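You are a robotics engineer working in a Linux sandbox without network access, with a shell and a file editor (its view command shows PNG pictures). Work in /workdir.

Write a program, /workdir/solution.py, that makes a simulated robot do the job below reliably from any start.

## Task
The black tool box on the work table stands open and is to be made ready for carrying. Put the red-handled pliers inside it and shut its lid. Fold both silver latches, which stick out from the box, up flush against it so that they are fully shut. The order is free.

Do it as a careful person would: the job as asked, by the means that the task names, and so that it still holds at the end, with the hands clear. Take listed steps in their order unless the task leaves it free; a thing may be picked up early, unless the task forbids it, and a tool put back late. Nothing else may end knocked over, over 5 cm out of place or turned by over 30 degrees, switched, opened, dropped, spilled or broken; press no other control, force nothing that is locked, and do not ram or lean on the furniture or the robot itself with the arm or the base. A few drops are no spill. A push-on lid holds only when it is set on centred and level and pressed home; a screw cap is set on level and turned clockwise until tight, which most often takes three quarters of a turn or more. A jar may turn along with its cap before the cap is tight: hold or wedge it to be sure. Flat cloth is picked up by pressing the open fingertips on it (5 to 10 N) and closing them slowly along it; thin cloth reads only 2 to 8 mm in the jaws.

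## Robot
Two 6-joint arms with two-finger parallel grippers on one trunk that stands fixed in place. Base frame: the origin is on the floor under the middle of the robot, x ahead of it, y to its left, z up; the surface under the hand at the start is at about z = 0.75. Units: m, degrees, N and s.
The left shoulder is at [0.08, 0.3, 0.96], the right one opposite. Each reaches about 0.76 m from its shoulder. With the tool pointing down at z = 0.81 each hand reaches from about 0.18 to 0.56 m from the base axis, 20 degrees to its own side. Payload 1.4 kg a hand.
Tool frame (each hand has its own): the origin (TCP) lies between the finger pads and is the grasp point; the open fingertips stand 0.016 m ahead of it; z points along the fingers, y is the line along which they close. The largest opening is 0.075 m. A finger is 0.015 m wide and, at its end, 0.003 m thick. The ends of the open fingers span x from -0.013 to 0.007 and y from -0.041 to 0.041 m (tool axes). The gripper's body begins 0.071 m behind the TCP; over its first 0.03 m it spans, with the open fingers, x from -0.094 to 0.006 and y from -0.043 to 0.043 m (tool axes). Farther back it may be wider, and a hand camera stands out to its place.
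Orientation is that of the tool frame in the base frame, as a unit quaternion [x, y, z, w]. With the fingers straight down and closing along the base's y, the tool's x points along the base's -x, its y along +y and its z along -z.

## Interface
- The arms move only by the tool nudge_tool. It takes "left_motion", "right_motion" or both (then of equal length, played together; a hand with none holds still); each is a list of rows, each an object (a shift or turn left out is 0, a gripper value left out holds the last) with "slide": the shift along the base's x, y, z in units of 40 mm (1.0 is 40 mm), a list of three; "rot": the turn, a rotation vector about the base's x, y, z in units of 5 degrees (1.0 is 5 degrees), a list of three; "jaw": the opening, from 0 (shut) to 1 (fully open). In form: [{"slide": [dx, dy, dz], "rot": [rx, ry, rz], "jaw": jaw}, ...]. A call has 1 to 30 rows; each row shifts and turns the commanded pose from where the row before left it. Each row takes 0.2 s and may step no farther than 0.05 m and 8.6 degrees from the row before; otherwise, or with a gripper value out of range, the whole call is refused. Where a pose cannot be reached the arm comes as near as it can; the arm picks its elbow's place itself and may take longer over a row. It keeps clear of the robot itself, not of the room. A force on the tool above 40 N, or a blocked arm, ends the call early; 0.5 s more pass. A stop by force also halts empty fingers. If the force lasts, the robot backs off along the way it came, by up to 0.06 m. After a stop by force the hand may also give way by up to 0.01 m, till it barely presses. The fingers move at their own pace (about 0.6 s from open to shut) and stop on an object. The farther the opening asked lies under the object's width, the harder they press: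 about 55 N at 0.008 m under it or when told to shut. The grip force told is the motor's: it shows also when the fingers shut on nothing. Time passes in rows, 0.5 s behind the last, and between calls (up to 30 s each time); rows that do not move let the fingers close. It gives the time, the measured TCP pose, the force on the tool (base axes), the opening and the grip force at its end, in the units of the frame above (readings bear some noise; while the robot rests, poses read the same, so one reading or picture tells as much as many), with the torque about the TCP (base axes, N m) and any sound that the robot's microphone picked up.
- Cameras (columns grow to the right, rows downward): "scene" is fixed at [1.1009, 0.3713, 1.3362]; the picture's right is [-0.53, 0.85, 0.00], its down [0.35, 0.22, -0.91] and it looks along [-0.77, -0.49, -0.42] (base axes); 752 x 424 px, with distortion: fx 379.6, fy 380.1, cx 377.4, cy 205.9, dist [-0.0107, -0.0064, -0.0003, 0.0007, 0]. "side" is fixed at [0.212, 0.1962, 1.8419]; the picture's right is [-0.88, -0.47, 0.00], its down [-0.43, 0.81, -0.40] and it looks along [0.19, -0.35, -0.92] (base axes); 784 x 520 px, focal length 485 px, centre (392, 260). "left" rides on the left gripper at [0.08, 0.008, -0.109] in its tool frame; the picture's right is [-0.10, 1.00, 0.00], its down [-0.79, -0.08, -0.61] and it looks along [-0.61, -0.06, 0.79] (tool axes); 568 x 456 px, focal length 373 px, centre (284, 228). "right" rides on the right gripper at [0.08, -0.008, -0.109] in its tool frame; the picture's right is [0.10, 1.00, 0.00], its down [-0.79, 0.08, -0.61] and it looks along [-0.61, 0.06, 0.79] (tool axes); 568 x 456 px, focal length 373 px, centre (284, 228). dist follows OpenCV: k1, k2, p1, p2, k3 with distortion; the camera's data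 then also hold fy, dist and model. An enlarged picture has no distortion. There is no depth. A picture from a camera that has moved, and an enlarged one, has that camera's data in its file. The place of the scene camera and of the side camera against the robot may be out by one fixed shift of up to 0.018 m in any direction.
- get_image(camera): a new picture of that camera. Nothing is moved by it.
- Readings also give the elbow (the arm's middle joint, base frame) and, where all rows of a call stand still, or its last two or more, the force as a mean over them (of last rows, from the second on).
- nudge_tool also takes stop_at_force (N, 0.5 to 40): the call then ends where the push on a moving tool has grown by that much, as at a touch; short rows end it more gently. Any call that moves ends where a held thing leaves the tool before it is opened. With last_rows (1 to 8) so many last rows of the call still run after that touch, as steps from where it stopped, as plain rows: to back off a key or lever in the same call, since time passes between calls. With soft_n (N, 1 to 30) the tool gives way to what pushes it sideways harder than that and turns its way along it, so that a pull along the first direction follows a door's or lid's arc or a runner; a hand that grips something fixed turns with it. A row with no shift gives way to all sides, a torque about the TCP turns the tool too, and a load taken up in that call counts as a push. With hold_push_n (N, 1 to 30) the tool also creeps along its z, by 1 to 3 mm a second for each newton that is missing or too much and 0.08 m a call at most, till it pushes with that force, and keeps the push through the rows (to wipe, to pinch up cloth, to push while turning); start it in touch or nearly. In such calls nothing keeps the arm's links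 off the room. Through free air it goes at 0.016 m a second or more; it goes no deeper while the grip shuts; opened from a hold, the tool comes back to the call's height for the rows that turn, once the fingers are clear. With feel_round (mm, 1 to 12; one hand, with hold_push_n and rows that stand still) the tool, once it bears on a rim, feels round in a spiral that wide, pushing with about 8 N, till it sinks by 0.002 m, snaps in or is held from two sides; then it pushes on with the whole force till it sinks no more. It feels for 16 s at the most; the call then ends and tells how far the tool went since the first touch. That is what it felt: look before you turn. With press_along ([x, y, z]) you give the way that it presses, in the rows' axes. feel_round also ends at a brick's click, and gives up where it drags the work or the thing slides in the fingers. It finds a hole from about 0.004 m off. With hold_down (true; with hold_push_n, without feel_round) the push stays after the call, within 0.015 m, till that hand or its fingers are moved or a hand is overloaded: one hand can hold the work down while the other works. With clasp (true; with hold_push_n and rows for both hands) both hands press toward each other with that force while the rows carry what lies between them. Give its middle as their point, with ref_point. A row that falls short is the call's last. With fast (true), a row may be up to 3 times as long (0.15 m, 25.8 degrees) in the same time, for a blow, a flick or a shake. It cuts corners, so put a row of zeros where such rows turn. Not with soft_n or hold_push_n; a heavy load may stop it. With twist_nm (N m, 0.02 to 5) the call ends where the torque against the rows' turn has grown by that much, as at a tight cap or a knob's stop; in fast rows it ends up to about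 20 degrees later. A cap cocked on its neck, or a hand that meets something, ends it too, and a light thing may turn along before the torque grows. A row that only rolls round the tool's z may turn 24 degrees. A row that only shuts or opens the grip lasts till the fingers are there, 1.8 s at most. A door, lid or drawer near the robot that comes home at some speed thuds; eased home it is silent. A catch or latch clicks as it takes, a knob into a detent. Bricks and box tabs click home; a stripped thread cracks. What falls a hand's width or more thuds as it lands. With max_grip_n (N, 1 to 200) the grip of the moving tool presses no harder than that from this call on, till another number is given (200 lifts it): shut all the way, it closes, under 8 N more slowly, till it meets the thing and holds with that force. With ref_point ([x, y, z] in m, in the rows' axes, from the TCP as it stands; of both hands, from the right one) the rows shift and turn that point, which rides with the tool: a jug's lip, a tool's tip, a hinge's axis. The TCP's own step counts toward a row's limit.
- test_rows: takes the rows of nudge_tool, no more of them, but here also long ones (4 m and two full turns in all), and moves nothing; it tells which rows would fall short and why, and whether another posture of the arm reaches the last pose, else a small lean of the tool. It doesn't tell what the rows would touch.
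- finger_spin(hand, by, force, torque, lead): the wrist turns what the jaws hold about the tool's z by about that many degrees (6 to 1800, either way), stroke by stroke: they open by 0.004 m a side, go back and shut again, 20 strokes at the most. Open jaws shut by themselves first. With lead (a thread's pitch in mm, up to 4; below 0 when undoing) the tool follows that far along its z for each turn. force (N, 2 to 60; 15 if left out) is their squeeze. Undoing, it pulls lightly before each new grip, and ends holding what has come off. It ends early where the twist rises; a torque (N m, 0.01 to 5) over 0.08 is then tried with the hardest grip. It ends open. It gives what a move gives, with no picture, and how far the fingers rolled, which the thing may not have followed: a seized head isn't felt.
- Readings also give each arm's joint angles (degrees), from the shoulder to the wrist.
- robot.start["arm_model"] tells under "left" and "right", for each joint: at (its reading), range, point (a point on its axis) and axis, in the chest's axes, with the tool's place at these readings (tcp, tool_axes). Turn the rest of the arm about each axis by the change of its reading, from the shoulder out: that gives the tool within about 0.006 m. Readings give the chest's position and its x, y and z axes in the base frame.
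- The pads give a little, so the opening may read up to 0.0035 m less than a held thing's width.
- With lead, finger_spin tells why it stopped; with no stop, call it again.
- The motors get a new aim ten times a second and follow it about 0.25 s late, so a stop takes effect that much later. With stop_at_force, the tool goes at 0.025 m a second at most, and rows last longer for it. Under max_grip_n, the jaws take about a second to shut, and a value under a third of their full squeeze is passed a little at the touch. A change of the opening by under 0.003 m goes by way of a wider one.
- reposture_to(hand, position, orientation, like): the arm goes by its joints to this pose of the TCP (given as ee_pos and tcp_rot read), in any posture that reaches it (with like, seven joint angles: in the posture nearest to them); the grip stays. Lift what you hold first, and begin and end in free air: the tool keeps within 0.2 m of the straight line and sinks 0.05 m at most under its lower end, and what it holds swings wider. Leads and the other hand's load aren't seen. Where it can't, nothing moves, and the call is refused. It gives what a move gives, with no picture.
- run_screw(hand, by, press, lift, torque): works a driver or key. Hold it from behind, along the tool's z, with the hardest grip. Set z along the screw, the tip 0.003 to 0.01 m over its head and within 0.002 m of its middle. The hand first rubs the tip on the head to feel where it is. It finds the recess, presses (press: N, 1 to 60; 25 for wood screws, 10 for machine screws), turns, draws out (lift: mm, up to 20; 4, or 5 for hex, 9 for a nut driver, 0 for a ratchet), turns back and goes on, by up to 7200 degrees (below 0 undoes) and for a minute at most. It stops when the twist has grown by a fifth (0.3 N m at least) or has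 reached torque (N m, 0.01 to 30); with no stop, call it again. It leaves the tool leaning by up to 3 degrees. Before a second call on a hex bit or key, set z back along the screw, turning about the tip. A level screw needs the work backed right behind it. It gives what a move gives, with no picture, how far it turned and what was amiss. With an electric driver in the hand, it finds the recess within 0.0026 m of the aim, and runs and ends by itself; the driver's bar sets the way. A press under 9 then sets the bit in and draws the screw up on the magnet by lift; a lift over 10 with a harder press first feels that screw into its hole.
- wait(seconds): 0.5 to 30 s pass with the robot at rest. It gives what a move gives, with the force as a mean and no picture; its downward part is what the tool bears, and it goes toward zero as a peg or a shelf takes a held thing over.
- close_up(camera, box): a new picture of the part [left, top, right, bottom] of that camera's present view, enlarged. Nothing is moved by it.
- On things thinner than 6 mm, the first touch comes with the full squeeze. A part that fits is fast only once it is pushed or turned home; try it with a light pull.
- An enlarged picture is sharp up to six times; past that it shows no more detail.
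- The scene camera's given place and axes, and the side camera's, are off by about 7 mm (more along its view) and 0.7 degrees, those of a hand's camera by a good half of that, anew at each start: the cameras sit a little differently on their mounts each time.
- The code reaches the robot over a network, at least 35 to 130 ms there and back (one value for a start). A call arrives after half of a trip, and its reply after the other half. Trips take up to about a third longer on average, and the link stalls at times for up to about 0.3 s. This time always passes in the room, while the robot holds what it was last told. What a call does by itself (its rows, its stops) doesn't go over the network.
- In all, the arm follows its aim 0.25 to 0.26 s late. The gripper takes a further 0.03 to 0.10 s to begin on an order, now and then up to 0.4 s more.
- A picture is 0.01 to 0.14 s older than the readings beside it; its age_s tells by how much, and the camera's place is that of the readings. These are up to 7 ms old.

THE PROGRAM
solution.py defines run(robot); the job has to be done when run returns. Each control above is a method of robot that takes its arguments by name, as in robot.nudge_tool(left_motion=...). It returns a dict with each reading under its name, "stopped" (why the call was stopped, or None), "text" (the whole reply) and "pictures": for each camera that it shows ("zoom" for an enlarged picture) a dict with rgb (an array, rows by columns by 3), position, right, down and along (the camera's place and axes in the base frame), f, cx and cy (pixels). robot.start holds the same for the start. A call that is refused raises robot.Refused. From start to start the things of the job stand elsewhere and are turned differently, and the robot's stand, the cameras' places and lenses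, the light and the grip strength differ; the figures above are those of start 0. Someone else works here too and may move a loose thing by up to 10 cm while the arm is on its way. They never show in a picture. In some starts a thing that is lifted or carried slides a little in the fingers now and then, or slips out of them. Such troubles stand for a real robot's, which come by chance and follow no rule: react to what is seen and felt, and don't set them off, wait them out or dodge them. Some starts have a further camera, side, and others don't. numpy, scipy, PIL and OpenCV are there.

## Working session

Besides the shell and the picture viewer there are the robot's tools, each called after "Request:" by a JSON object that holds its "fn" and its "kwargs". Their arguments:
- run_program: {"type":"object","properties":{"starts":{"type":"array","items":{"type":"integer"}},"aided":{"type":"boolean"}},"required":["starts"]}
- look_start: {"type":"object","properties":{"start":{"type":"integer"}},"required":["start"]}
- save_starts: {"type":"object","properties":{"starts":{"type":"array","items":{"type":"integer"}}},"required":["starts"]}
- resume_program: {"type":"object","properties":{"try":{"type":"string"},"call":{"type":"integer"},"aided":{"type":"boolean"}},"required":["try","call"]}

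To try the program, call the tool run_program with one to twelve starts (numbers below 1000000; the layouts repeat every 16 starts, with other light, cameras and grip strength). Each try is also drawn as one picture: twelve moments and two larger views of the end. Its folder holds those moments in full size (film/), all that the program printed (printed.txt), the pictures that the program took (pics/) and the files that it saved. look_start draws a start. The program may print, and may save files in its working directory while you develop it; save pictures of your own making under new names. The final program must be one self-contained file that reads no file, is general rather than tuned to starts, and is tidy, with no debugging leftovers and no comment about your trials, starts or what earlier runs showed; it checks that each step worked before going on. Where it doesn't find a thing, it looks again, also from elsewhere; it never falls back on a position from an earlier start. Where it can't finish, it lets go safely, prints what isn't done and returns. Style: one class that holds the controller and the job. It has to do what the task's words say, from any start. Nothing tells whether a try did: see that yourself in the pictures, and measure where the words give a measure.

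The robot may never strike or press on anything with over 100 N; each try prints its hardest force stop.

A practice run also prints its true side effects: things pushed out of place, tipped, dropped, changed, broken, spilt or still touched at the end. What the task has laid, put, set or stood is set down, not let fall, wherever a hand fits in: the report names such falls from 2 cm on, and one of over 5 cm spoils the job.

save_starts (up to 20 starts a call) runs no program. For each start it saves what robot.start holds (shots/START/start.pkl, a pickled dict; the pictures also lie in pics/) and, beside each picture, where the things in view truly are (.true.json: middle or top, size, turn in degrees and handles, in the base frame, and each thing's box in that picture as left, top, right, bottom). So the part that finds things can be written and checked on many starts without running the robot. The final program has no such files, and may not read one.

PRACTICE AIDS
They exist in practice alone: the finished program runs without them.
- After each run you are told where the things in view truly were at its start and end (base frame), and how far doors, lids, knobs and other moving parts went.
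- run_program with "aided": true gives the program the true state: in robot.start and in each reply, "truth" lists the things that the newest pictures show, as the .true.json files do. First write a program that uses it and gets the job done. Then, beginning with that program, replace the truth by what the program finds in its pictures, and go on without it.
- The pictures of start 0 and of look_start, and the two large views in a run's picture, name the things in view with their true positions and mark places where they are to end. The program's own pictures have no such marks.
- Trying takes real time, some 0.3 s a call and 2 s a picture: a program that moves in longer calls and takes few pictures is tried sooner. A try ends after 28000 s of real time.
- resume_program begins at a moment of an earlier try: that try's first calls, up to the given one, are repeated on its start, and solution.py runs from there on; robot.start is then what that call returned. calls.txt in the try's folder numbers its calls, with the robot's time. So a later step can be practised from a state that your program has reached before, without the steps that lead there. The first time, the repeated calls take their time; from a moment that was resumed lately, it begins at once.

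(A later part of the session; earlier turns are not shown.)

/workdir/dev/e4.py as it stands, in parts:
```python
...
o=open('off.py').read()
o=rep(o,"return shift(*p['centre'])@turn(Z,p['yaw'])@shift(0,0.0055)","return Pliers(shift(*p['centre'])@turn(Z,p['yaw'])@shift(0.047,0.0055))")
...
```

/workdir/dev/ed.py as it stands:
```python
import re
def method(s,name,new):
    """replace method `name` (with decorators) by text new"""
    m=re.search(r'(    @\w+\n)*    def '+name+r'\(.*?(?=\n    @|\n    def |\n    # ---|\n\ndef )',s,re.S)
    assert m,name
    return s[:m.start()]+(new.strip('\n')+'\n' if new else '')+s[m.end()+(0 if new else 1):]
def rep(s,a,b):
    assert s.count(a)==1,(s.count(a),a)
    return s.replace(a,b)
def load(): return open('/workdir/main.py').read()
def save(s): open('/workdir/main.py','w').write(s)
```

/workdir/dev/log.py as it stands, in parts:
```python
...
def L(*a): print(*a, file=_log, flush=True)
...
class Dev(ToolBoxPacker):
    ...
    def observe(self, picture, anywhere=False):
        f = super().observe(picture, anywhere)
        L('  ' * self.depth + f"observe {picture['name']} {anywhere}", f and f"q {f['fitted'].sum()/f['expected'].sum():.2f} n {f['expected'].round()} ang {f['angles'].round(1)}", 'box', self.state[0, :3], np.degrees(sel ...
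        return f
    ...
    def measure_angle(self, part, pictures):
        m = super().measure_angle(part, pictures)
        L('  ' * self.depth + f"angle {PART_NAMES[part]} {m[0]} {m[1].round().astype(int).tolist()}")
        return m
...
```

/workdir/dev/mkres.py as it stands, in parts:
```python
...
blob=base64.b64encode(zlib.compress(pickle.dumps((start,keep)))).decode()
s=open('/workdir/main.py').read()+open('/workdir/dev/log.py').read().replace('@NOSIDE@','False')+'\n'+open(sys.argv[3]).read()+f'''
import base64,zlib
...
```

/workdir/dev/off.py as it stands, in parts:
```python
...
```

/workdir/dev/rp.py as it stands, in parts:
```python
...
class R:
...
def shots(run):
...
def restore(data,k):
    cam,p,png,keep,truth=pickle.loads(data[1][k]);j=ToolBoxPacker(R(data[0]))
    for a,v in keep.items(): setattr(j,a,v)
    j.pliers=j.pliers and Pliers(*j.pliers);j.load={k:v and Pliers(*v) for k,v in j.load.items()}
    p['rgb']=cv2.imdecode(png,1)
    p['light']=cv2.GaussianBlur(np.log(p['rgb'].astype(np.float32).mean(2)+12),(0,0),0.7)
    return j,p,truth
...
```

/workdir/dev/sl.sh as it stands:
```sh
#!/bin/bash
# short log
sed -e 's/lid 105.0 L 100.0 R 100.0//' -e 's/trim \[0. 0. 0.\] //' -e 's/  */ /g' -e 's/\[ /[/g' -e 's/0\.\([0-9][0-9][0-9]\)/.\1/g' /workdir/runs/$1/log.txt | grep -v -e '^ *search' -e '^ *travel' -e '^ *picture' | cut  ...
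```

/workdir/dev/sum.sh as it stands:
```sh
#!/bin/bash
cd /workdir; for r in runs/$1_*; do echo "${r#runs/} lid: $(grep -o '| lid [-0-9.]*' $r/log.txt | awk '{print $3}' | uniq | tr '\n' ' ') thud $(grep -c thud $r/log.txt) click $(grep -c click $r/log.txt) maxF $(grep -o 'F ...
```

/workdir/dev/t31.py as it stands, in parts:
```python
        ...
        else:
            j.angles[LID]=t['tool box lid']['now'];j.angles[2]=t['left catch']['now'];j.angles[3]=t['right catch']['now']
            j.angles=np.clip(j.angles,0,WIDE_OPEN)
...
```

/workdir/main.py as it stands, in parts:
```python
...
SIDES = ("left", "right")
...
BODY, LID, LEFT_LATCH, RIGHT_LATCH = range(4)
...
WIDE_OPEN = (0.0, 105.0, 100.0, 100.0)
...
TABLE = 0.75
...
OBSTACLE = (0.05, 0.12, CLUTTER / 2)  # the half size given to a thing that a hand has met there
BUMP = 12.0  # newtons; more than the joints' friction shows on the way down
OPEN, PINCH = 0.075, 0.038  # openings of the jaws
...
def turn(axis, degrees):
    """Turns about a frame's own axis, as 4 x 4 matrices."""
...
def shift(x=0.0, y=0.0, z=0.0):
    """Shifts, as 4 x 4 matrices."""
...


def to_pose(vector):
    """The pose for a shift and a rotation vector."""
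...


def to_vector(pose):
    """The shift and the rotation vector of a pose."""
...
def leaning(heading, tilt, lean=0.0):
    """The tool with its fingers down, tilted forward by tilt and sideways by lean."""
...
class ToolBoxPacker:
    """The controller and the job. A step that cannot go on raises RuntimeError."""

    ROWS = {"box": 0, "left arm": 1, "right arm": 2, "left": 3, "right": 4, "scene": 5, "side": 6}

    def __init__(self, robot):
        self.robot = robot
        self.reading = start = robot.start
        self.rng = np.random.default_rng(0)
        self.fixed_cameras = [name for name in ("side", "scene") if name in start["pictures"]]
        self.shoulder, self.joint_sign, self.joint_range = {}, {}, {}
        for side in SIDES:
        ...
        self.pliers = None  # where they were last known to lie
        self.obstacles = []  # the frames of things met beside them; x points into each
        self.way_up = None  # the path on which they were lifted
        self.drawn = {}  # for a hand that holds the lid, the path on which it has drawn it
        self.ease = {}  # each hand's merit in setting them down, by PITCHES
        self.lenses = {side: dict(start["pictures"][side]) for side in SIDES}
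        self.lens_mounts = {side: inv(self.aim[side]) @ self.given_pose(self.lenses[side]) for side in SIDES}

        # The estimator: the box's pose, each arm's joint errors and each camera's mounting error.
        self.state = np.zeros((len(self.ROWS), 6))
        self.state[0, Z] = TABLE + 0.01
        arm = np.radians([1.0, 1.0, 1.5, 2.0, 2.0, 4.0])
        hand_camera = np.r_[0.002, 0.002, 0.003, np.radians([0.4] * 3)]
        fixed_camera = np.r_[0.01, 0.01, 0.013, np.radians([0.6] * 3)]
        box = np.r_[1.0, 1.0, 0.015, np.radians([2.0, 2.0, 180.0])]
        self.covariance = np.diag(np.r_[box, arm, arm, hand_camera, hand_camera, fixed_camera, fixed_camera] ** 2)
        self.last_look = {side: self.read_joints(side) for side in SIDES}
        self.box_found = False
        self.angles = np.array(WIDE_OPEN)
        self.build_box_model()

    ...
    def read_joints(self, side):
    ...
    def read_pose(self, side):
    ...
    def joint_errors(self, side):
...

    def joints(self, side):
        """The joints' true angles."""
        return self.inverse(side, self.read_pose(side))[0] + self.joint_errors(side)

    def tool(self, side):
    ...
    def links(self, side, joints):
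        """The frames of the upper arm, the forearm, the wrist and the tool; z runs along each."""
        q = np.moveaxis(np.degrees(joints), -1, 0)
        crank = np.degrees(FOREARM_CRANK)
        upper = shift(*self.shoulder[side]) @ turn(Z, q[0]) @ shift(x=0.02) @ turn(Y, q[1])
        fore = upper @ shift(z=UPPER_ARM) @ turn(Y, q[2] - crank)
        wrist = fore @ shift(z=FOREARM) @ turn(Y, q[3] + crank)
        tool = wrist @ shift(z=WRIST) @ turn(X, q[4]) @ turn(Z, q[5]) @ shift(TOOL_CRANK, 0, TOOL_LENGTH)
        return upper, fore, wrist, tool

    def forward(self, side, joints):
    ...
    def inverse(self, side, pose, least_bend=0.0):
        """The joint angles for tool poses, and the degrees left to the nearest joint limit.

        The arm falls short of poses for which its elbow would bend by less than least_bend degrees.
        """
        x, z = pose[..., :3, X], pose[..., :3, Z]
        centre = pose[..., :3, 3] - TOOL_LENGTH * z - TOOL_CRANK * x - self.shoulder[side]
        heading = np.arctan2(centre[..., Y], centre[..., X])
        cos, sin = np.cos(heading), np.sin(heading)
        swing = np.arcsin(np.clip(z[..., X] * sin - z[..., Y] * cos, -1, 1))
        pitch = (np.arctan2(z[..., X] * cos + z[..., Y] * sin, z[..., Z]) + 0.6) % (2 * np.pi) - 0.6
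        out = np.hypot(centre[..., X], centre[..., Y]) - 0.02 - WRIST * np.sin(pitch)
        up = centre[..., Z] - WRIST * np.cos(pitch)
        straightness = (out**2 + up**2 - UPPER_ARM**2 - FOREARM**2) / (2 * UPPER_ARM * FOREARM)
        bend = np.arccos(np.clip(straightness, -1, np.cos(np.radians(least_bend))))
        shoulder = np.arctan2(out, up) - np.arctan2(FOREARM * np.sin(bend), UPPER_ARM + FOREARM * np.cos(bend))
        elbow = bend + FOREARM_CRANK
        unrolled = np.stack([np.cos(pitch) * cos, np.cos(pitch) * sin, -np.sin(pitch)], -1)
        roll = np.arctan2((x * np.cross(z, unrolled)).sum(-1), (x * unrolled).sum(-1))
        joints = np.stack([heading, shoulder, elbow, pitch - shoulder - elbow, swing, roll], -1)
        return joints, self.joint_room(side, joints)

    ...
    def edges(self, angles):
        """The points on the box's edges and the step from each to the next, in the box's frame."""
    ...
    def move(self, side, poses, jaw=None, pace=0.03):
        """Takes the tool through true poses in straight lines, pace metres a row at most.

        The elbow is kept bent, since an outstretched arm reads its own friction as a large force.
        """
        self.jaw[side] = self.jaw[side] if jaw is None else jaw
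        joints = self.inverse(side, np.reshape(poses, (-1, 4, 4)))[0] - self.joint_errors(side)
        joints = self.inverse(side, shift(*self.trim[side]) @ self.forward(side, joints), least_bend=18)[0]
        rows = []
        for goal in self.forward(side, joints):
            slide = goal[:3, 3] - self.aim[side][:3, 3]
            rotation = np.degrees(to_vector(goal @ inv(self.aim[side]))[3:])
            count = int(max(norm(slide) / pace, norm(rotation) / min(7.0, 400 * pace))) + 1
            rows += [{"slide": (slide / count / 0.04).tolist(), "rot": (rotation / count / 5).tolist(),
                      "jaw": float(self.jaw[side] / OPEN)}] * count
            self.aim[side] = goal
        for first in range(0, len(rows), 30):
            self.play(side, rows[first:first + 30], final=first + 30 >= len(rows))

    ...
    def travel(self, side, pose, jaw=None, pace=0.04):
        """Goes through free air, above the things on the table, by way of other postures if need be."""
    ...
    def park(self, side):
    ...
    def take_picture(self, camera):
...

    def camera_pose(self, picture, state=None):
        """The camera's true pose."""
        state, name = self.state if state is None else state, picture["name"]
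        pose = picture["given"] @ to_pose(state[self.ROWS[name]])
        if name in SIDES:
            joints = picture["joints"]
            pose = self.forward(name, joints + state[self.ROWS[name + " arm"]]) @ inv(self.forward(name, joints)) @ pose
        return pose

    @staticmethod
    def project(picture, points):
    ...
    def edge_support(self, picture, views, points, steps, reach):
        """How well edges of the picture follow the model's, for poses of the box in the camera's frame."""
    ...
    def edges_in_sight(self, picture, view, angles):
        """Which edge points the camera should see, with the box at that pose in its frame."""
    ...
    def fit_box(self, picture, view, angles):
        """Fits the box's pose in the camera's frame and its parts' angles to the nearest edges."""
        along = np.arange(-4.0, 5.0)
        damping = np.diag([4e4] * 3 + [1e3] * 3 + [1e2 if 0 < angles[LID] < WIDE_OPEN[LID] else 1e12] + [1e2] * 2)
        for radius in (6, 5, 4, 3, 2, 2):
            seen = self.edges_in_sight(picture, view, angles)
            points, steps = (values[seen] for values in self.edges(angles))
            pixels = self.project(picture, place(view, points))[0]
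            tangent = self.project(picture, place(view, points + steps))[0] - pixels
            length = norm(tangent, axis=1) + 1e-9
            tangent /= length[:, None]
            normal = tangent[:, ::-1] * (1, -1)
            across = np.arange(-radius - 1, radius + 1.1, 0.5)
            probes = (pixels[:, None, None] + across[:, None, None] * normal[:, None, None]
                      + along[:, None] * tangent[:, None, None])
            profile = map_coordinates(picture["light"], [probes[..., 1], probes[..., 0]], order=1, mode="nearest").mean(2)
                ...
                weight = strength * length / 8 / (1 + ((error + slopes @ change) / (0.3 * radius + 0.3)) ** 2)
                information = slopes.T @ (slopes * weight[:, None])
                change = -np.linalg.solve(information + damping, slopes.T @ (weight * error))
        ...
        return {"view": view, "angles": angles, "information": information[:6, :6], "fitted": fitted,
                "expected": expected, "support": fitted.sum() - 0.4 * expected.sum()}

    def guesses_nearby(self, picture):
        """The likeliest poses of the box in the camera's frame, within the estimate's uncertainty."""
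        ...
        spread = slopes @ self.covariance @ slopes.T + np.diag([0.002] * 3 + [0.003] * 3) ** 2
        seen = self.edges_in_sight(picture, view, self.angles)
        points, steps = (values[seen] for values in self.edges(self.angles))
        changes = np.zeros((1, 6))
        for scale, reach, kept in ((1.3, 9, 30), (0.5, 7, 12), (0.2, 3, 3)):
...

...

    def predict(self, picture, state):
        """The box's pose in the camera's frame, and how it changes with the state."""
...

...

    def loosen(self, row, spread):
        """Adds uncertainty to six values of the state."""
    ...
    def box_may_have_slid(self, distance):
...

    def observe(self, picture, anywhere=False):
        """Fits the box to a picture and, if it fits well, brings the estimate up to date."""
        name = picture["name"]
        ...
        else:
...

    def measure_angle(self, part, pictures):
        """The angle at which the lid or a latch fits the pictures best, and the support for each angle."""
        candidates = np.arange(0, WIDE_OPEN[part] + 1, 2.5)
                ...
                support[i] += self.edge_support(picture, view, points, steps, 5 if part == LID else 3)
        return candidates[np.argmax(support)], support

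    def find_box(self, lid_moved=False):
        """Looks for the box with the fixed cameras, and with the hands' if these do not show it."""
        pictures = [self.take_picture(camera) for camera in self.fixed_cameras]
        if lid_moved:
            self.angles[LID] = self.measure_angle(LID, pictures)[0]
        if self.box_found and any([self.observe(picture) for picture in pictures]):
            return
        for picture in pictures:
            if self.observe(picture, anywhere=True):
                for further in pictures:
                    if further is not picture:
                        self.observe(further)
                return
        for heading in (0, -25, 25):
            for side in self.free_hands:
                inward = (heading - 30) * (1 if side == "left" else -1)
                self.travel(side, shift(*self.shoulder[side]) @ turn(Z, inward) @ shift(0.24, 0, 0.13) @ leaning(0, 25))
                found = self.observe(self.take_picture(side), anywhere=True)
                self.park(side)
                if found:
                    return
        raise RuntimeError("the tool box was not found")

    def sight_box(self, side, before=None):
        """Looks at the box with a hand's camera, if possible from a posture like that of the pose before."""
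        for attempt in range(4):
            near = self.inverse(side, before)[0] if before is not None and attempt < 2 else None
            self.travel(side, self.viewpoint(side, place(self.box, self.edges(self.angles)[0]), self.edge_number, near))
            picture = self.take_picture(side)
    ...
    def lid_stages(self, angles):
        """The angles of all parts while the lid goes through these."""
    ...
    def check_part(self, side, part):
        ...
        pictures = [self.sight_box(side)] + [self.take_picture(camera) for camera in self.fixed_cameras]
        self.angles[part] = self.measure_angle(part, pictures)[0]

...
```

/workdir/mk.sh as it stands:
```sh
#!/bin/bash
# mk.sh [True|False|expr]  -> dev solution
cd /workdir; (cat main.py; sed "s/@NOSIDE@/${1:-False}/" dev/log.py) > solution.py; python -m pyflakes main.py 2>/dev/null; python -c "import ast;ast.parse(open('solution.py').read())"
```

```bash
cd /workdir/dev && export OMP_NUM_THREADS=1 OPENBLAS_NUM_THREADS=1 && cat > t37.py <<'E'
from rp import *
import glob
np.set_printoptions(suppress=True,precision=2,linewidth=200)
for run in sys.argv[1:]:
    d=shots(run);done={}
    for k in range(2,len(d[1])):
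        j,p,t=restore(d,k)
        lid=t['tool box lid']['now']
        if p['name'] in SIDES or not j.box_found: continue
        key=(p['name'],round(lid/30))
        if key in done: continue
        done[key]=1;o=f"{run} #{k} {p['name']:5s} lid {lid:5.1f}"
        for a in (0.,60.,105.):
            j.angles[LID]=a;j.box_may_have_slid(0.005)
            f=max((j.fit_box(p,v,j.angles) for v in j.guesses_nearby(p)),key=lambda f:f['support'])
            seen=j.edges_in_sight(p,f['view'],f['angles']);pts,st=(v[seen] for v in j.edges(f['angles']))
            o+=f" | {a:.0f}: q{f['fitted'].sum()/f['expected'].sum():.2f} s{f['support']:5.0f} e{j.edge_support(p,f['view'],pts,st,3):5.0f}"
        print(o,flush=True)
E
(python t37.py 27:237 27:238 27:239 27:240 > o1.txt & python t37.py 27:241 27:243 26:230 26:231 25:229 > o2.txt; wait); cat o1.txt o2.txt
```

```text
27:237 #2 side  lid 105.0 | 0: q0.92 s  928 e  934 | 60: q0.77 s  814 e  726 | 105: q0.94 s 1681 e 1763
27:237 #9 scene lid 105.0 | 0: q0.69 s  575 e  692 | 60: q0.68 s  788 e  719 | 105: q0.81 s 1239 e 1404
27:237 #13 side  lid  -0.0 | 0: q0.80 s  550 e  674 | 60: q0.60 s  405 e  387 | 105: q0.59 s  597 e  399
27:237 #14 scene lid  -0.0 | 0: q0.84 s  868 e  842 | 60: q0.47 s  196 e   21 | 105: q0.45 s  144 e   82
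27:238 #2 side  lid 105.0 | 0: q0.72 s  612 e  729 | 60: q0.79 s 1040 e 1143 | 105: q0.91 s 1803 e 1856
27:238 #9 scene lid 105.0 | 0: q0.74 s  621 e  538 | 60: q0.75 s  947 e  706 | 105: q0.86 s 1387 e 1335
27:238 #13 side  lid  -0.0 | 0: q0.85 s  896 e  900 | 60: q0.44 s   95 e   18 | 105: q0.47 s  238 e  370
27:238 #14 scene lid  -0.0 | 0: q0.82 s  783 e  772 | 60: q0.46 s  163 e   17 | 105: q0.48 s  253 e  -23
27:239 #2 side  lid 105.0 | 0: q0.84 s  771 e  804 | 60: q0.80 s  871 e  548 | 105: q0.88 s 1408 e 1407
27:239 #9 scene lid 105.0 | 0: q0.75 s  635 e  590 | 60: q0.75 s  942 e  737 | 105: q0.88 s 1416 e 1461
27:239 #13 side  lid  -0.0 | 0: q0.79 s  691 e  728 | 60: q0.59 s  377 e  216 | 105: q0.52 s  355 e  289
27:239 #14 scene lid  -0.0 | 0: q0.89 s  895 e  876 | 60: q0.51 s  262 e   76 | 105: q0.51 s  325 e  -56
27:240 #2 side  lid 105.0 | 0: q0.77 s  722 e 1104 | 60: q0.79 s 1033 e 1083 | 105: q0.87 s 1713 e 1980
27:240 #9 scene lid 105.0 | 0: q0.63 s  329 e  315 | 60: q0.60 s  414 e  471 | 105: q0.77 s 1061 e 1284
27:240 #13 side  lid  -0.0 | 0: q0.77 s  746 e  925 | 60: q0.42 s   64 e  -44 | 105: q0.45 s  208 e  253
27:240 #14 scene lid  -0.0 | 0: q0.89 s  689 e  711 | 60: q0.42 s   52 e   37 | 105: q0.39 s  -42 e  -85
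27:241 #2 side  lid 105.0 | 0: q0.87 s  874 e  704 | 60: q0.79 s 1043 e  883 | 105: q0.85 s 1921 e 2281
27:241 #9 scene lid 105.0 | 0: q0.71 s  440 e  288 | 60: q0.68 s  606 e  520 | 105: q0.81 s 1202 e 1215
27:241 #13 side  lid  -0.0 | 0: q0.75 s  642 e  850 | 60: q0.56 s  426 e  460 | 105: q0.42 s   80 e  -21
27:241 #14 scene lid  -0.0 | 0: q0.92 s  738 e  645 | 60: q0.42 s   52 e   33 | 105: q0.42 s   49 e -257
27:243 #2 side  lid 105.0 | 0: q0.85 s  843 e  678 | 60: q0.74 s  912 e  711 | 105: q0.90 s 2144 e 2228
27:243 #9 scene lid 105.0 | 0: q0.76 s  596 e  292 | 60: q0.76 s 1036 e  654 | 105: q0.91 s 1498 e 1414
27:243 #13 side  lid  -0.0 | 0: q0.78 s  714 e  897 | 60: q0.56 s  436 e  434 | 105: q0.47 s  290 e   54
27:243 #14 scene lid  -0.0 | 0: q0.91 s  841 e  468 | 60: q0.50 s  306 e -110 | 105: q0.39 s  -28 e -243
26:230 #8 scene lid 105.0 | 0: q0.76 s  651 e  544 | 60: q0.65 s  478 e  317 | 105: q0.88 s 1387 e 1223
26:230 #13 scene lid  63.9 | 0: q0.54 s  230 e  194 | 60: q0.91 s  760 e  608 | 105: q0.46 s  152 e  -71
26:230 #15 scene lid  -0.0 | 0: q0.88 s  862 e  955 | 60: q0.44 s   84 e  -39 | 105: q0.49 s  265 e  131
26:231 #6 scene lid 105.0 | 0: q0.87 s  714 e  417 | 60: q0.72 s  572 e  466 | 105: q0.91 s 1366 e 1219
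26:231 #21 scene lid  63.8 | 0: q0.79 s  417 e  409 | 60: q0.96 s  809 e  757 | 105: q0.59 s  434 e  254
26:231 #24 scene lid  -0.0 | 0: q0.84 s  693 e  864 | 60: q0.63 s  432 e  434 | 105: q0.52 s  328 e  334
25:229 #8 scene lid 105.0 | 0: q0.64 s  383 e  362 | 60: q0.70 s  851 e  648 | 105: q0.94 s 1567 e 1515
25:229 #12 scene lid  -0.0 | 0: q0.87 s  750 e  546 | 60: q0.50 s  285 e  -69 | 105: q0.40 s    3 e  -25
```

```bash
cd /workdir/dev && cp ../main.py main_v23.py && cat > e24.py <<'E'
from ed import *
s=load()
s=rep(s,'"scene": 5, "side": 6}','"scene": 5, "side": 6, "shoulders": 7}')
s=rep(s,'''BUMP = 12.0''','''JOINT_ERRORS = np.radians([1.0, 1.0, 1.5, 3.5, 2.0, 4.0])  # typical, between the read and the true angles
BUMP = 12.0''')
a=s.index("        # The estimator: the box's pose");b=s.index("        self.last_look = {side")
s=s[:a]+'''        # The estimator: the box's pose, each arm's errors and each camera's mounting error.
        self.state = np.zeros((len(self.ROWS), 6))
        self.state[0, Z] = TABLE + 0.01
        self.covariance = self.first_covariance()
'''+s[b:]
s=rep(s,'''    def joints(self, side):
        """The joints' true angles."""
        return self.inverse(side, self.read_pose(side))[0] + self.joint_errors(side)
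''','''    def shoulder_error(self, side, state=None):
        """The shift of a whole arm against its readings."""
        return (self.state if state is None else state)[self.ROWS["shoulders"]].reshape(2, 3)[SIDES.index(side)]

    def joints(self, side):
        """The joints' true angles."""
        return self.inverse(side, shift(*self.shoulder_error(side)) @ self.read_pose(side))[0] + self.joint_errors(side)
''')
s=rep(s,"upper = shift(*self.shoulder[side]) @ turn(Z, q[0])","upper = shift(*(self.shoulder[side] + self.shoulder_error(side))) @ turn(Z, q[0])")
s=rep(s,"TOOL_CRANK * x - self.shoulder[side]\n","TOOL_CRANK * x - self.shoulder[side] - self.shoulder_error(side)\n")
s=rep(s,"        for goal in self.forward(side, joints):","        for goal in shift(*-self.shoulder_error(side)) @ self.forward(side, joints):")
s=method(s,'camera_pose','''
    def camera_pose(self, picture, state=None):
        """The camera's true pose."""
        state, name, pose = self.state if state is None else state, picture["name"], picture["given"]
        if name in SIDES:
            joints, mount = picture["joints"], self.lens_mounts[name]
            bend = inv(self.forward(name, joints)) @ self.forward(name, joints + state[self.ROWS[name + " arm"]])
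            pose = shift(*self.shoulder_error(name, state)) @ pose @ inv(mount) @ bend @ mount
        return pose @ to_pose(state[self.ROWS[name]])
''')
s=rep(s,'''"support": fitted.sum() - 0.4 * expected.sum()}''','''"support": fitted.sum() - 0.5 * expected.sum()}''')
s=rep(s,'''    def guesses_nearby(self, picture):''','''    def guesses_nearby(self, picture, angles):''')
s=rep(s,'''        seen = self.edges_in_sight(picture, view, self.angles)
        points, steps = (values[seen] for values in self.edges(self.angles))
        changes = np.zeros((1, 6))''','''        seen = self.edges_in_sight(picture, view, angles)
        points, steps = (values[seen] for values in self.edges(angles))
        changes = np.zeros((1, 6))''')
s=rep(s,'''    def predict(self, picture, state):''','''    def first_covariance(self):
        """The state's uncertainty at the outset. An arm is calibrated so that its joint errors hardly shift the tool there."""
        box = np.r_[1.0, 1.0, 0.015, np.radians([2.0, 2.0, 180.0])]
        hand_camera = np.r_[0.002, 0.002, 0.003, np.radians([0.4] * 3)]
        fixed_camera = np.r_[0.01, 0.01, 0.013, np.radians([0.6] * 3)]
        causes = np.diag(np.r_[box, JOINT_ERRORS, JOINT_ERRORS, hand_camera, hand_camera, fixed_camera, fixed_camera, [0.005] * 6])
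        for k, side in enumerate(SIDES):
            joints, arm, shoulder = self.read_joints(side), 6 * self.ROWS[side + " arm"], 6 * self.ROWS["shoulders"] + 3 * k
            shifts = (self.forward(side, joints + np.diag(JOINT_ERRORS)) - self.forward(side, joints))[:, :3, 3]
            causes[shoulder:shoulder + 3, arm:arm + 6] = -shifts.T
        return causes @ causes.T

    def predict(self, picture, state):''')
s=method(s,'fuse','''
    def fuse(self, picture, fit, limit=np.inf):
        """Takes a fit into the estimate by an iterated Kalman step; False if it is too far off for that."""
        noise = inv(fit["information"] / 6 + np.eye(6)) + np.diag([0.001] * 3 + [0.002] * 3) ** 2
        state = self.state
        for _ in range(3):
            view, slopes = self.predict(picture, state)
            surprise = to_vector(inv(view) @ fit["view"]) + slopes @ (state - self.state).ravel()
            spread = slopes @ self.covariance @ slopes.T + noise
            gain = self.covariance @ slopes.T @ inv(spread)
            state = self.state + (gain @ surprise).reshape(state.shape)
        if surprise @ np.linalg.solve(spread, surprise) > limit:
            return False
        self.state, self.covariance = state, self.covariance - gain @ spread @ gain.T
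        return True
''')
s=method(s,'observe','''
    def observe(self, picture, anywhere=False, lids=()):
        """Fits the box to a picture and, if it fits well, brings the estimate up to date. The lid may be at other angles (lids).

        If a hand's camera shows the box far from where it should be, the fixed ones tell whether the box or the arm is out.
        """
        name = picture["name"]
        if name in SIDES:
            moved = norm(picture["joints"] - self.last_look[name])
            self.loosen(name + " arm", np.radians(np.full(6, 0.1 + 0.2 * np.sqrt(moved))))
            self.last_look[name] = picture["joints"]
        guesses = self.guesses_anywhere if anywhere else self.guesses_nearby
        fits = [self.fit_box(picture, view, angles)
                for angles in self.lid_stages(list({self.angles[LID], *lids})) for view in guesses(picture, angles)]
        fit = max(fits, key=lambda fit: fit["support"], default=None)
        if not fit or fit["expected"].sum() < 500 or fit["fitted"].sum() < (0.72 if anywhere else 0.6) * fit["expected"].sum():
            return None
        if lids or fit["fitted"][LID] > max(150, 0.6 * fit["expected"][LID]):
            self.angles[LID] = round(fit["angles"][LID], 1)
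        if anywhere:
            box = self.camera_pose(picture) @ fit["view"]
            self.state[0, [0, 1, 5]] = box[X, 3], box[Y, 3], np.arctan2(box[Y, X], box[X, X])
            self.box_may_have_slid(0.1)
        if not self.fuse(picture, fit, limit=30):
            self.box_may_have_slid(0.02)
            if name in SIDES and any([self.observe(self.take_picture(camera)) for camera in self.fixed_cameras]):
                self.loosen(name + " arm", JOINT_ERRORS / 2)
            self.fuse(picture, fit)
        self.box_found = True
        return fit
''')
s=method(s,'find_box','''
    def find_box(self, lid_moved=False):
        """Looks for the box with the fixed cameras, and with the hands' if these do not show it."""
        pictures = [self.take_picture(camera) for camera in self.fixed_cameras]
        lids = (0.0, WIDE_OPEN[LID], self.measure_angle(LID, pictures)) if lid_moved else ()
        if not (self.box_found and any([self.observe(picture, lids=lids) for picture in pictures])):
            lids = (0.0, WIDE_OPEN[LID]) if self.box_found else ()
            first = next((picture for picture in pictures if self.observe(picture, True, lids)), None)
            if first is None:
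                return self.scout_for_box(lids)
            for picture in pictures:
                if picture is not first:
                    self.observe(picture)
        if lid_moved:
            self.angles[LID] = self.measure_angle(LID, pictures)

    def scout_for_box(self, lids):
        """Looks over the table with the hands' cameras."""
        for heading in (0, -25, 25):
            for side in self.free_hands:
                inward = (heading - 30) * (1 if side == "left" else -1)
                self.travel(side, shift(*self.shoulder[side]) @ turn(Z, inward) @ shift(0.24, 0, 0.13) @ leaning(0, 25))
                found = self.observe(self.take_picture(side), True, lids)
                self.park(side)
                if found:
                    return
        raise RuntimeError("the tool box was not found")
''')
s=rep(s,'''fits the pictures best, and the support for each angle."""''','''fits the pictures best."""''')
s=rep(s,"return candidates[np.argmax(support)], support","return candidates[np.argmax(support)]")
s=rep(s,"self.measure_angle(part, pictures)[0]","self.measure_angle(part, pictures)")
s=rep(s,'''        if not (self.box_found and any([self.observe(picture, lids=lids) for picture in pictures])):
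            lids = (0.0, WIDE_OPEN[LID]) if self.box_found else ()
            first = next((picture for picture in pictures if self.observe(picture, True, lids)), None)
            if first is None:
                return self.scout_for_box(lids)
            for picture in pictures:
                if picture is not first:
                    self.observe(picture)
''','''        if not (self.box_found and any([self.observe(picture, lids=lids) for picture in pictures])):
            lids = (0.0, WIDE_OPEN[LID]) if self.box_found else ()
            first = next((picture for picture in pictures if self.observe(picture, True, lids)), None)
            if first is None:
                self.scout_for_box(lids)
            for picture in pictures:
                if picture is not first:
                    self.observe(picture)
''')
save(s)
p='/workdir/dev/log.py';l=open(p).read()
l=rep(l,"def observe(self, picture, anywhere=False):\n        f = super().observe(picture, anywhere)","def fuse(self, picture, fit, limit=np.inf):\n        ok = super().fuse(picture, fit, limit)\n        if not ok: L('  ' * self.depth + 'SURPRISE ' + picture['name'])\n        return ok\n    def observe(self, picture, anywhere=False, lids=()):\n        f = super().observe(picture, anywhere, lids)")
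l=rep(l,"np.degrees(self.joint_errors(picture['name'])).round(1) if picture","(np.degrees(self.joint_errors(picture['name'])).round(1).tolist(), (self.shoulder_error(picture['name']) * 1000).round().tolist()) if picture")
l=rep(l,'''{m[0]} {m[1].round().astype(int).tolist()}")''','''{m}")''')
open(p,'w').write(l)
p='/workdir/dev/rp.py';l=open(p).read()
l=rep(l,"    for a,v in keep.items(): setattr(j,a,v)\n","    C=j.covariance\n    for a,v in keep.items(): setattr(j,a,v)\n    if len(j.state)==7:\n        j.state=np.vstack([j.state,np.zeros(6)]);C=np.eye(48)*1e-8;C[:42,:42]=j.covariance;j.covariance=C\n")
open(p,'w').write(l)
E
python e24.py && cat t24.py | head -30; grep -n "angle " sl.sh sum.sh
```

```text
import re,glob,sys
for f in sorted(glob.glob('/workdir/runs/'+(sys.argv[1] if len(sys.argv)>1 else '0[12]?')+'_*/log.txt')):
    L=open(f).read().split('\n')
    for i,l in enumerate(L):
        if l.startswith('fold_latch'):
            part='L' if '2' in l else 'R';rows=[];on=False;s=''
            for m in L[i+1:]:
                if 'check_part' in m or m.startswith('fold_latch'): break
                if 'search' in m and not s: s=m.strip()[7:]
                if re.match(r'\s*[lr] t\d',m) and ' w 0.0 ' in m and '| lid' in m and len(m)-len(m.lstrip())<=4: rows.append(m)
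            out=[]
            for r in rows:
                t=[float(x) for x in re.search(r'tip \[([^\]]*)\]',r).group(1).split()]
                if t[2]<0.145 and t[2]>0.08 and t[0]>-0.16: out.append(f"{t[0]*1000:.0f},{t[2]*1000:.0f}:{float(re.search(part+r' (-?[0-9.]+)',r.split('|')[1]).group(1)):.0f}"+('*' if 'click' in r else ''))
            if rows: print(f[14:26].strip('/l'),part,rows[0].strip()[0],' '.join(out))
```

```bash
cd /workdir/dev && cat > e25.py <<'E'
from ed import *
s=load()
s=rep(s,'''        """Fits the box to a picture and, if it fits well, brings the estimate up to date. The lid may be at other angles (lids).

        If a hand's camera shows the box far from where it should be, the fixed ones tell whether the box or the arm is out.
        """''','''        """Fits the box to a picture and, if it fits well, brings the estimate up to date. The lid may have gone to one of lids.

        A hand's camera that shows the box far from where it should be is believed only when a further look bears it out.
        """''')
s=rep(s,'''        if lids or fit["fitted"][LID] > max(150, 0.6 * fit["expected"][LID]):
            self.angles[LID] = round(fit["angles"][LID], 1)
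        if anywhere:''','''        if anywhere:''')
s=rep(s,'''            self.box_may_have_slid(0.02)
            if name in SIDES and any([self.observe(self.take_picture(camera)) for camera in self.fixed_cameras]):
                self.loosen(name + " arm", JOINT_ERRORS / 2)
            self.fuse(picture, fit)
        self.box_found = True
''','''            if name in SIDES:
                self.loosen(name + " arm", JOINT_ERRORS / 2)
                return None
            self.box_may_have_slid(0.05)
            self.fuse(picture, fit)
        self.box_found = True
        if lids or fit["fitted"][LID] > max(150, 0.6 * fit["expected"][LID]):
            self.angles[LID] = round(fit["angles"][LID], 1)
''')
save(s)
E
python e25.py && export OMP_NUM_THREADS=1 OPENBLAS_NUM_THREADS=1 && cat > t38.py <<'E'
# sequential replay of a run's pictures through the current estimator
from rp import *
np.set_printoptions(suppress=True,precision=1,linewidth=200)
for run in sys.argv[1:]:
    d=shots(run);j=ToolBoxPacker(R(d[0]));pb=None;o=[]
    for k in range(len(d[1])):
        j0,p,t=restore(d,k);j.reading=j0.reading;j.jaw=j0.jaw
        tb=t['tool box'];key=np.r_[tb['centre'][:2],np.radians(tb['yaw'])/5]
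        if pb is not None and norm(key-pb)>0.0005: j.box_may_have_slid(0.004)
        pb=key;j.angles=np.clip([0,t['tool box lid']['now'],t['left catch']['now'],t['right catch']['now']],0,WIDE_OPEN)
        c=np.trace(j.covariance[6:18,6:18])
        f=j.observe(p,anywhere=not j.box_found)
        sur=f is None and np.trace(j.covariance[6:18,6:18])-c>0.002
        e=(j.state[0,:2]-tb['centre'][:2])*1000;ey=(np.degrees(j.state[0,5])-tb['yaw']-90+180)%360-180
        o.append(f"#{k}{p['name'][0] if p['name'] in SIDES else p['name'][:2]}:"+('SUR' if sur else '-' if f is None else f"{e[0]:.0f},{e[1]:.0f},{ey:.1f}"))
    print(run,' '.join(o));print('   ',np.degrees(j.state[1:3]).ravel(),j.state[7]*1000,flush=True)
E
(python t38.py 27:226 24:210 > o1.txt & python t38.py 27:242 25:226 26:226 > o2.txt; wait); cat o1.txt o2.txt
```

```text
27:226 #0si:7,-10,-0.2 #1sc:4,-7,-0.1 #2si:4,-7,-0.1 #3r:- #4r:6,8,-0.1 #5r:- #6r:- #7r:- #8si:6,8,-0.1 #9sc:6,8,-0.1 #10r:- #11r:7,8,-0.1 #12r:- #13r:- #14r:- #15r:5,7,-0.1 #16l:3,3,-0.1 #17l:- #18l:- #19l:- #20si:3,3,-0.1 #21sc:3,3,-0.1 #22l:2,5,0.1 #23l:2,5,0.0 #24r:2,1,0.0 #25si:-1,3,-0.2 #26sc:-2,1,-0.2 #27r:-2,2,-0.3 #28si:-3,1,-0.3 #29sc:-4,1,-0.3 #30r:-3,-0,-0.2 #31si:-3,0,-0.2 #32sc:-5,2,-0.0 #33r:-2,2,-0.1 #34si:-2,2,-0.1 #35sc:-2,2,-0.0 #36r:SUR #37r:-2,2,-0.0 #38si:-2,2,0.1 #39sc:-2,2,0.1 #40r:SUR #41si:-2,2,0.1 #42sc:-2,2,0.1 #43r:-3,3,0.0 #44r:-6,5,-0.3 #45si:-2,2,0.1 #46sc:-2,2,0.1 #47l:-2,1,0.1 #48l:-1,1,0.0 #49si:-1,0,0.0 #50sc:-1,0,0.1
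    [-0.6  0.7 -1.1  3.  -0.7  2.5  0.2 -0.3  0.5 10.1 -2.3 -1. ] [  7.3  -1.9  -0.5  42.7 -10.6  -7.7]
24:210 #0si:-7,-6,0.1 #1sc:-5,3,0.1 #2si:-5,3,0.1 #3r:- #4r:1,3,0.2 #5r:-0,2,0.2 #6r:- #7si:-0,2,0.2 #8sc:-0,2,0.2 #9r:-0,2,0.2 #10l:0,1,0.2 #11l:- #12l:- #13l:- #14r:1,1,0.2 #15l:1,1,0.2 #16l:- #17l:- #18l:- #19si:1,1,0.2 #20sc:1,2,0.2 #21l:1,1,0.1 #22l:1,1,0.1 #23r:1,3,0.1 #24si:1,5,0.4 #25sc:2,6,0.4 #26r:3,6,0.2 #27si:3,5,0.2 #28sc:3,6,0.2 #29l:2,4,0.3 #30l:2,5,0.3 #31si:2,5,0.3 #32sc:2,5,0.3 #33l:0,5,0.3 #34l:-0,5,0.3 #35si:-0,5,0.3 #36sc:-0,5,0.3
    [-0.3 -0.1 -0.8  3.5 -1.1  2.4 -0.4 -0.4  2.1  7.4 -3.  -1.3] [ 7.4 -2.8  0.9 40.7 -3.  -3.9]
27:242 #0si:-0,3,0.4 #1sc:3,3,0.3 #2si:3,3,0.3 #3r:- #4r:0,2,0.2 #5si:0,2,0.2 #6sc:0,2,0.2 #7r:1,-0,0.3 #8r:- #9r:- #10r:- #11r:- #12si:1,-0,0.3 #13sc:1,-0,0.3 #14r:- #15l:3,-1,0.3 #16l:- #17l:- #18l:- #19si:3,-1,0.3 #20sc:3,-1,0.3 #21si:3,-1,0.3 #22sc:3,-1,0.3 #23si:3,-1,0.3 #24sc:3,-1,0.3 #25l:1,-1,0.3 #26l:1,-0,0.4 #27r:0,3,0.3 #28si:-0,5,0.2 #29sc:-0,5,0.3 #30r:2,6,0.2 #31si:2,5,0.2 #32sc:2,6,0.4 #33l:1,3,0.4 #34si:1,2,0.2 #35sc:1,2,0.3 #36l:-0,3,0.3 #37l:-0,3,0.3 #38si:-0,3,0.6 #39sc:0,3,0.6 #40l:1,4,0.5 #41l:0,4,0.6 #42si:0,4,0.6 #43sc:0,4,0.6
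    [-0.5 -1.7  0.4  2.5 -0.6  1.6  0.2 -0.2  3.5  5.9 -1.9 -1.2] [10.   1.1 -2.3 42.5 -6.1  5.6]
25:226 #0sc:-1,-7,0.0 #1sc:-1,-7,0.0 #2r:- #3r:3,9,-0.2 #4r:- #5r:- #6r:- #7r:- #8sc:3,10,-0.2 #9r:- #10r:3,10,-0.2 #11r:- #12r:- #13r:- #14r:- #15sc:3,10,-0.2 #16r:3,12,-0.3 #17sc:3,12,-0.3 #18sc:3,12,-0.3 #19r:- #20sc:3,12,-0.3 #21l:-1,6,-0.2 #22r:3,4,-0.0 #23sc:- #24l:4,7,-0.7 #25r:6,6,-0.7 #26sc:- #27l:4,4,-0.2 #28l:4,4,-0.3 #29sc:5,4,0.1 #30l:2,6,0.2 #31l:1,5,0.2 #32sc:1,5,0.2
    [-0.3  0.7 -0.3  2.4 -1.2  2.5 -0.9  0.6 -0.6  9.7 -2.5 -2.1] [11.6 -1.9  1.5 34.4 -9.2 -5. ]
26:226 #0sc:-1,-7,0.0 #1sc:-1,-7,0.0 #2r:- #3r:-1,7,-0.2 #4r:- #5r:- #6r:- #7r:- #8sc:-1,8,-0.2 #9r:-1,9,-0.3 #10sc:-1,9,-0.3 #11sc:-1,9,-0.3 #12r:-0,11,-0.3 #13l:-1,5,-0.2 #14r:2,5,-0.1 #15sc:1,8,0.0 #16r:5,7,-0.1 #17sc:5,7,-0.0 #18l:3,6,0.1 #19l:3,6,0.1 #20sc:- #21l:1,5,0.2 #22l:1,6,0.2 #23sc:1,6,0.2
    [-0.7  0.1 -1.1  2.7 -0.6  2.5 -0.4 -0.2 -0.8 10.5 -2.9 -2. ] [11.4 -1.5 -1.4 34.  -9.5 -9.8]
```

```bash
cd /workdir && ./mk.sh False && python -c "import ast;ast.parse(open('solution.py').read())" && cat dev/sum.sh dev/sl.sh
```

```text
#!/bin/bash
cd /workdir; for r in runs/$1_*; do echo "${r#runs/} lid: $(grep -o '| lid [-0-9.]*' $r/log.txt | awk '{print $3}' | uniq | tr '\n' ' ') thud $(grep -c thud $r/log.txt) click $(grep -c click $r/log.txt) maxF $(grep -o 'F \[[^]]*\]' $r/log.txt | tr -d 'F[],' | awk '{m=sqrt($1*$1+$2*$2+$3*$3); if(m>M)M=m} END{printf "%.0f", M}') tugs $(grep -c '^ *tug' $r/log.txt) nofit $(grep -c 'observe .* None' $r/log.txt) minq $(grep -o ' q 0\.[0-9]*' $r/log.txt | sort | head -1)"; done
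#!/bin/bash
# short log
sed -e 's/lid 105.0 L 100.0 R 100.0//' -e 's/trim \[0. 0. 0.\] //' -e 's/  */ /g' -e 's/\[ /[/g' -e 's/0\.\([0-9][0-9][0-9]\)/.\1/g' /workdir/runs/$1/log.txt | grep -v -e '^ *search' -e '^ *travel' -e '^ *picture' | cut -c1-${2:-210}
```

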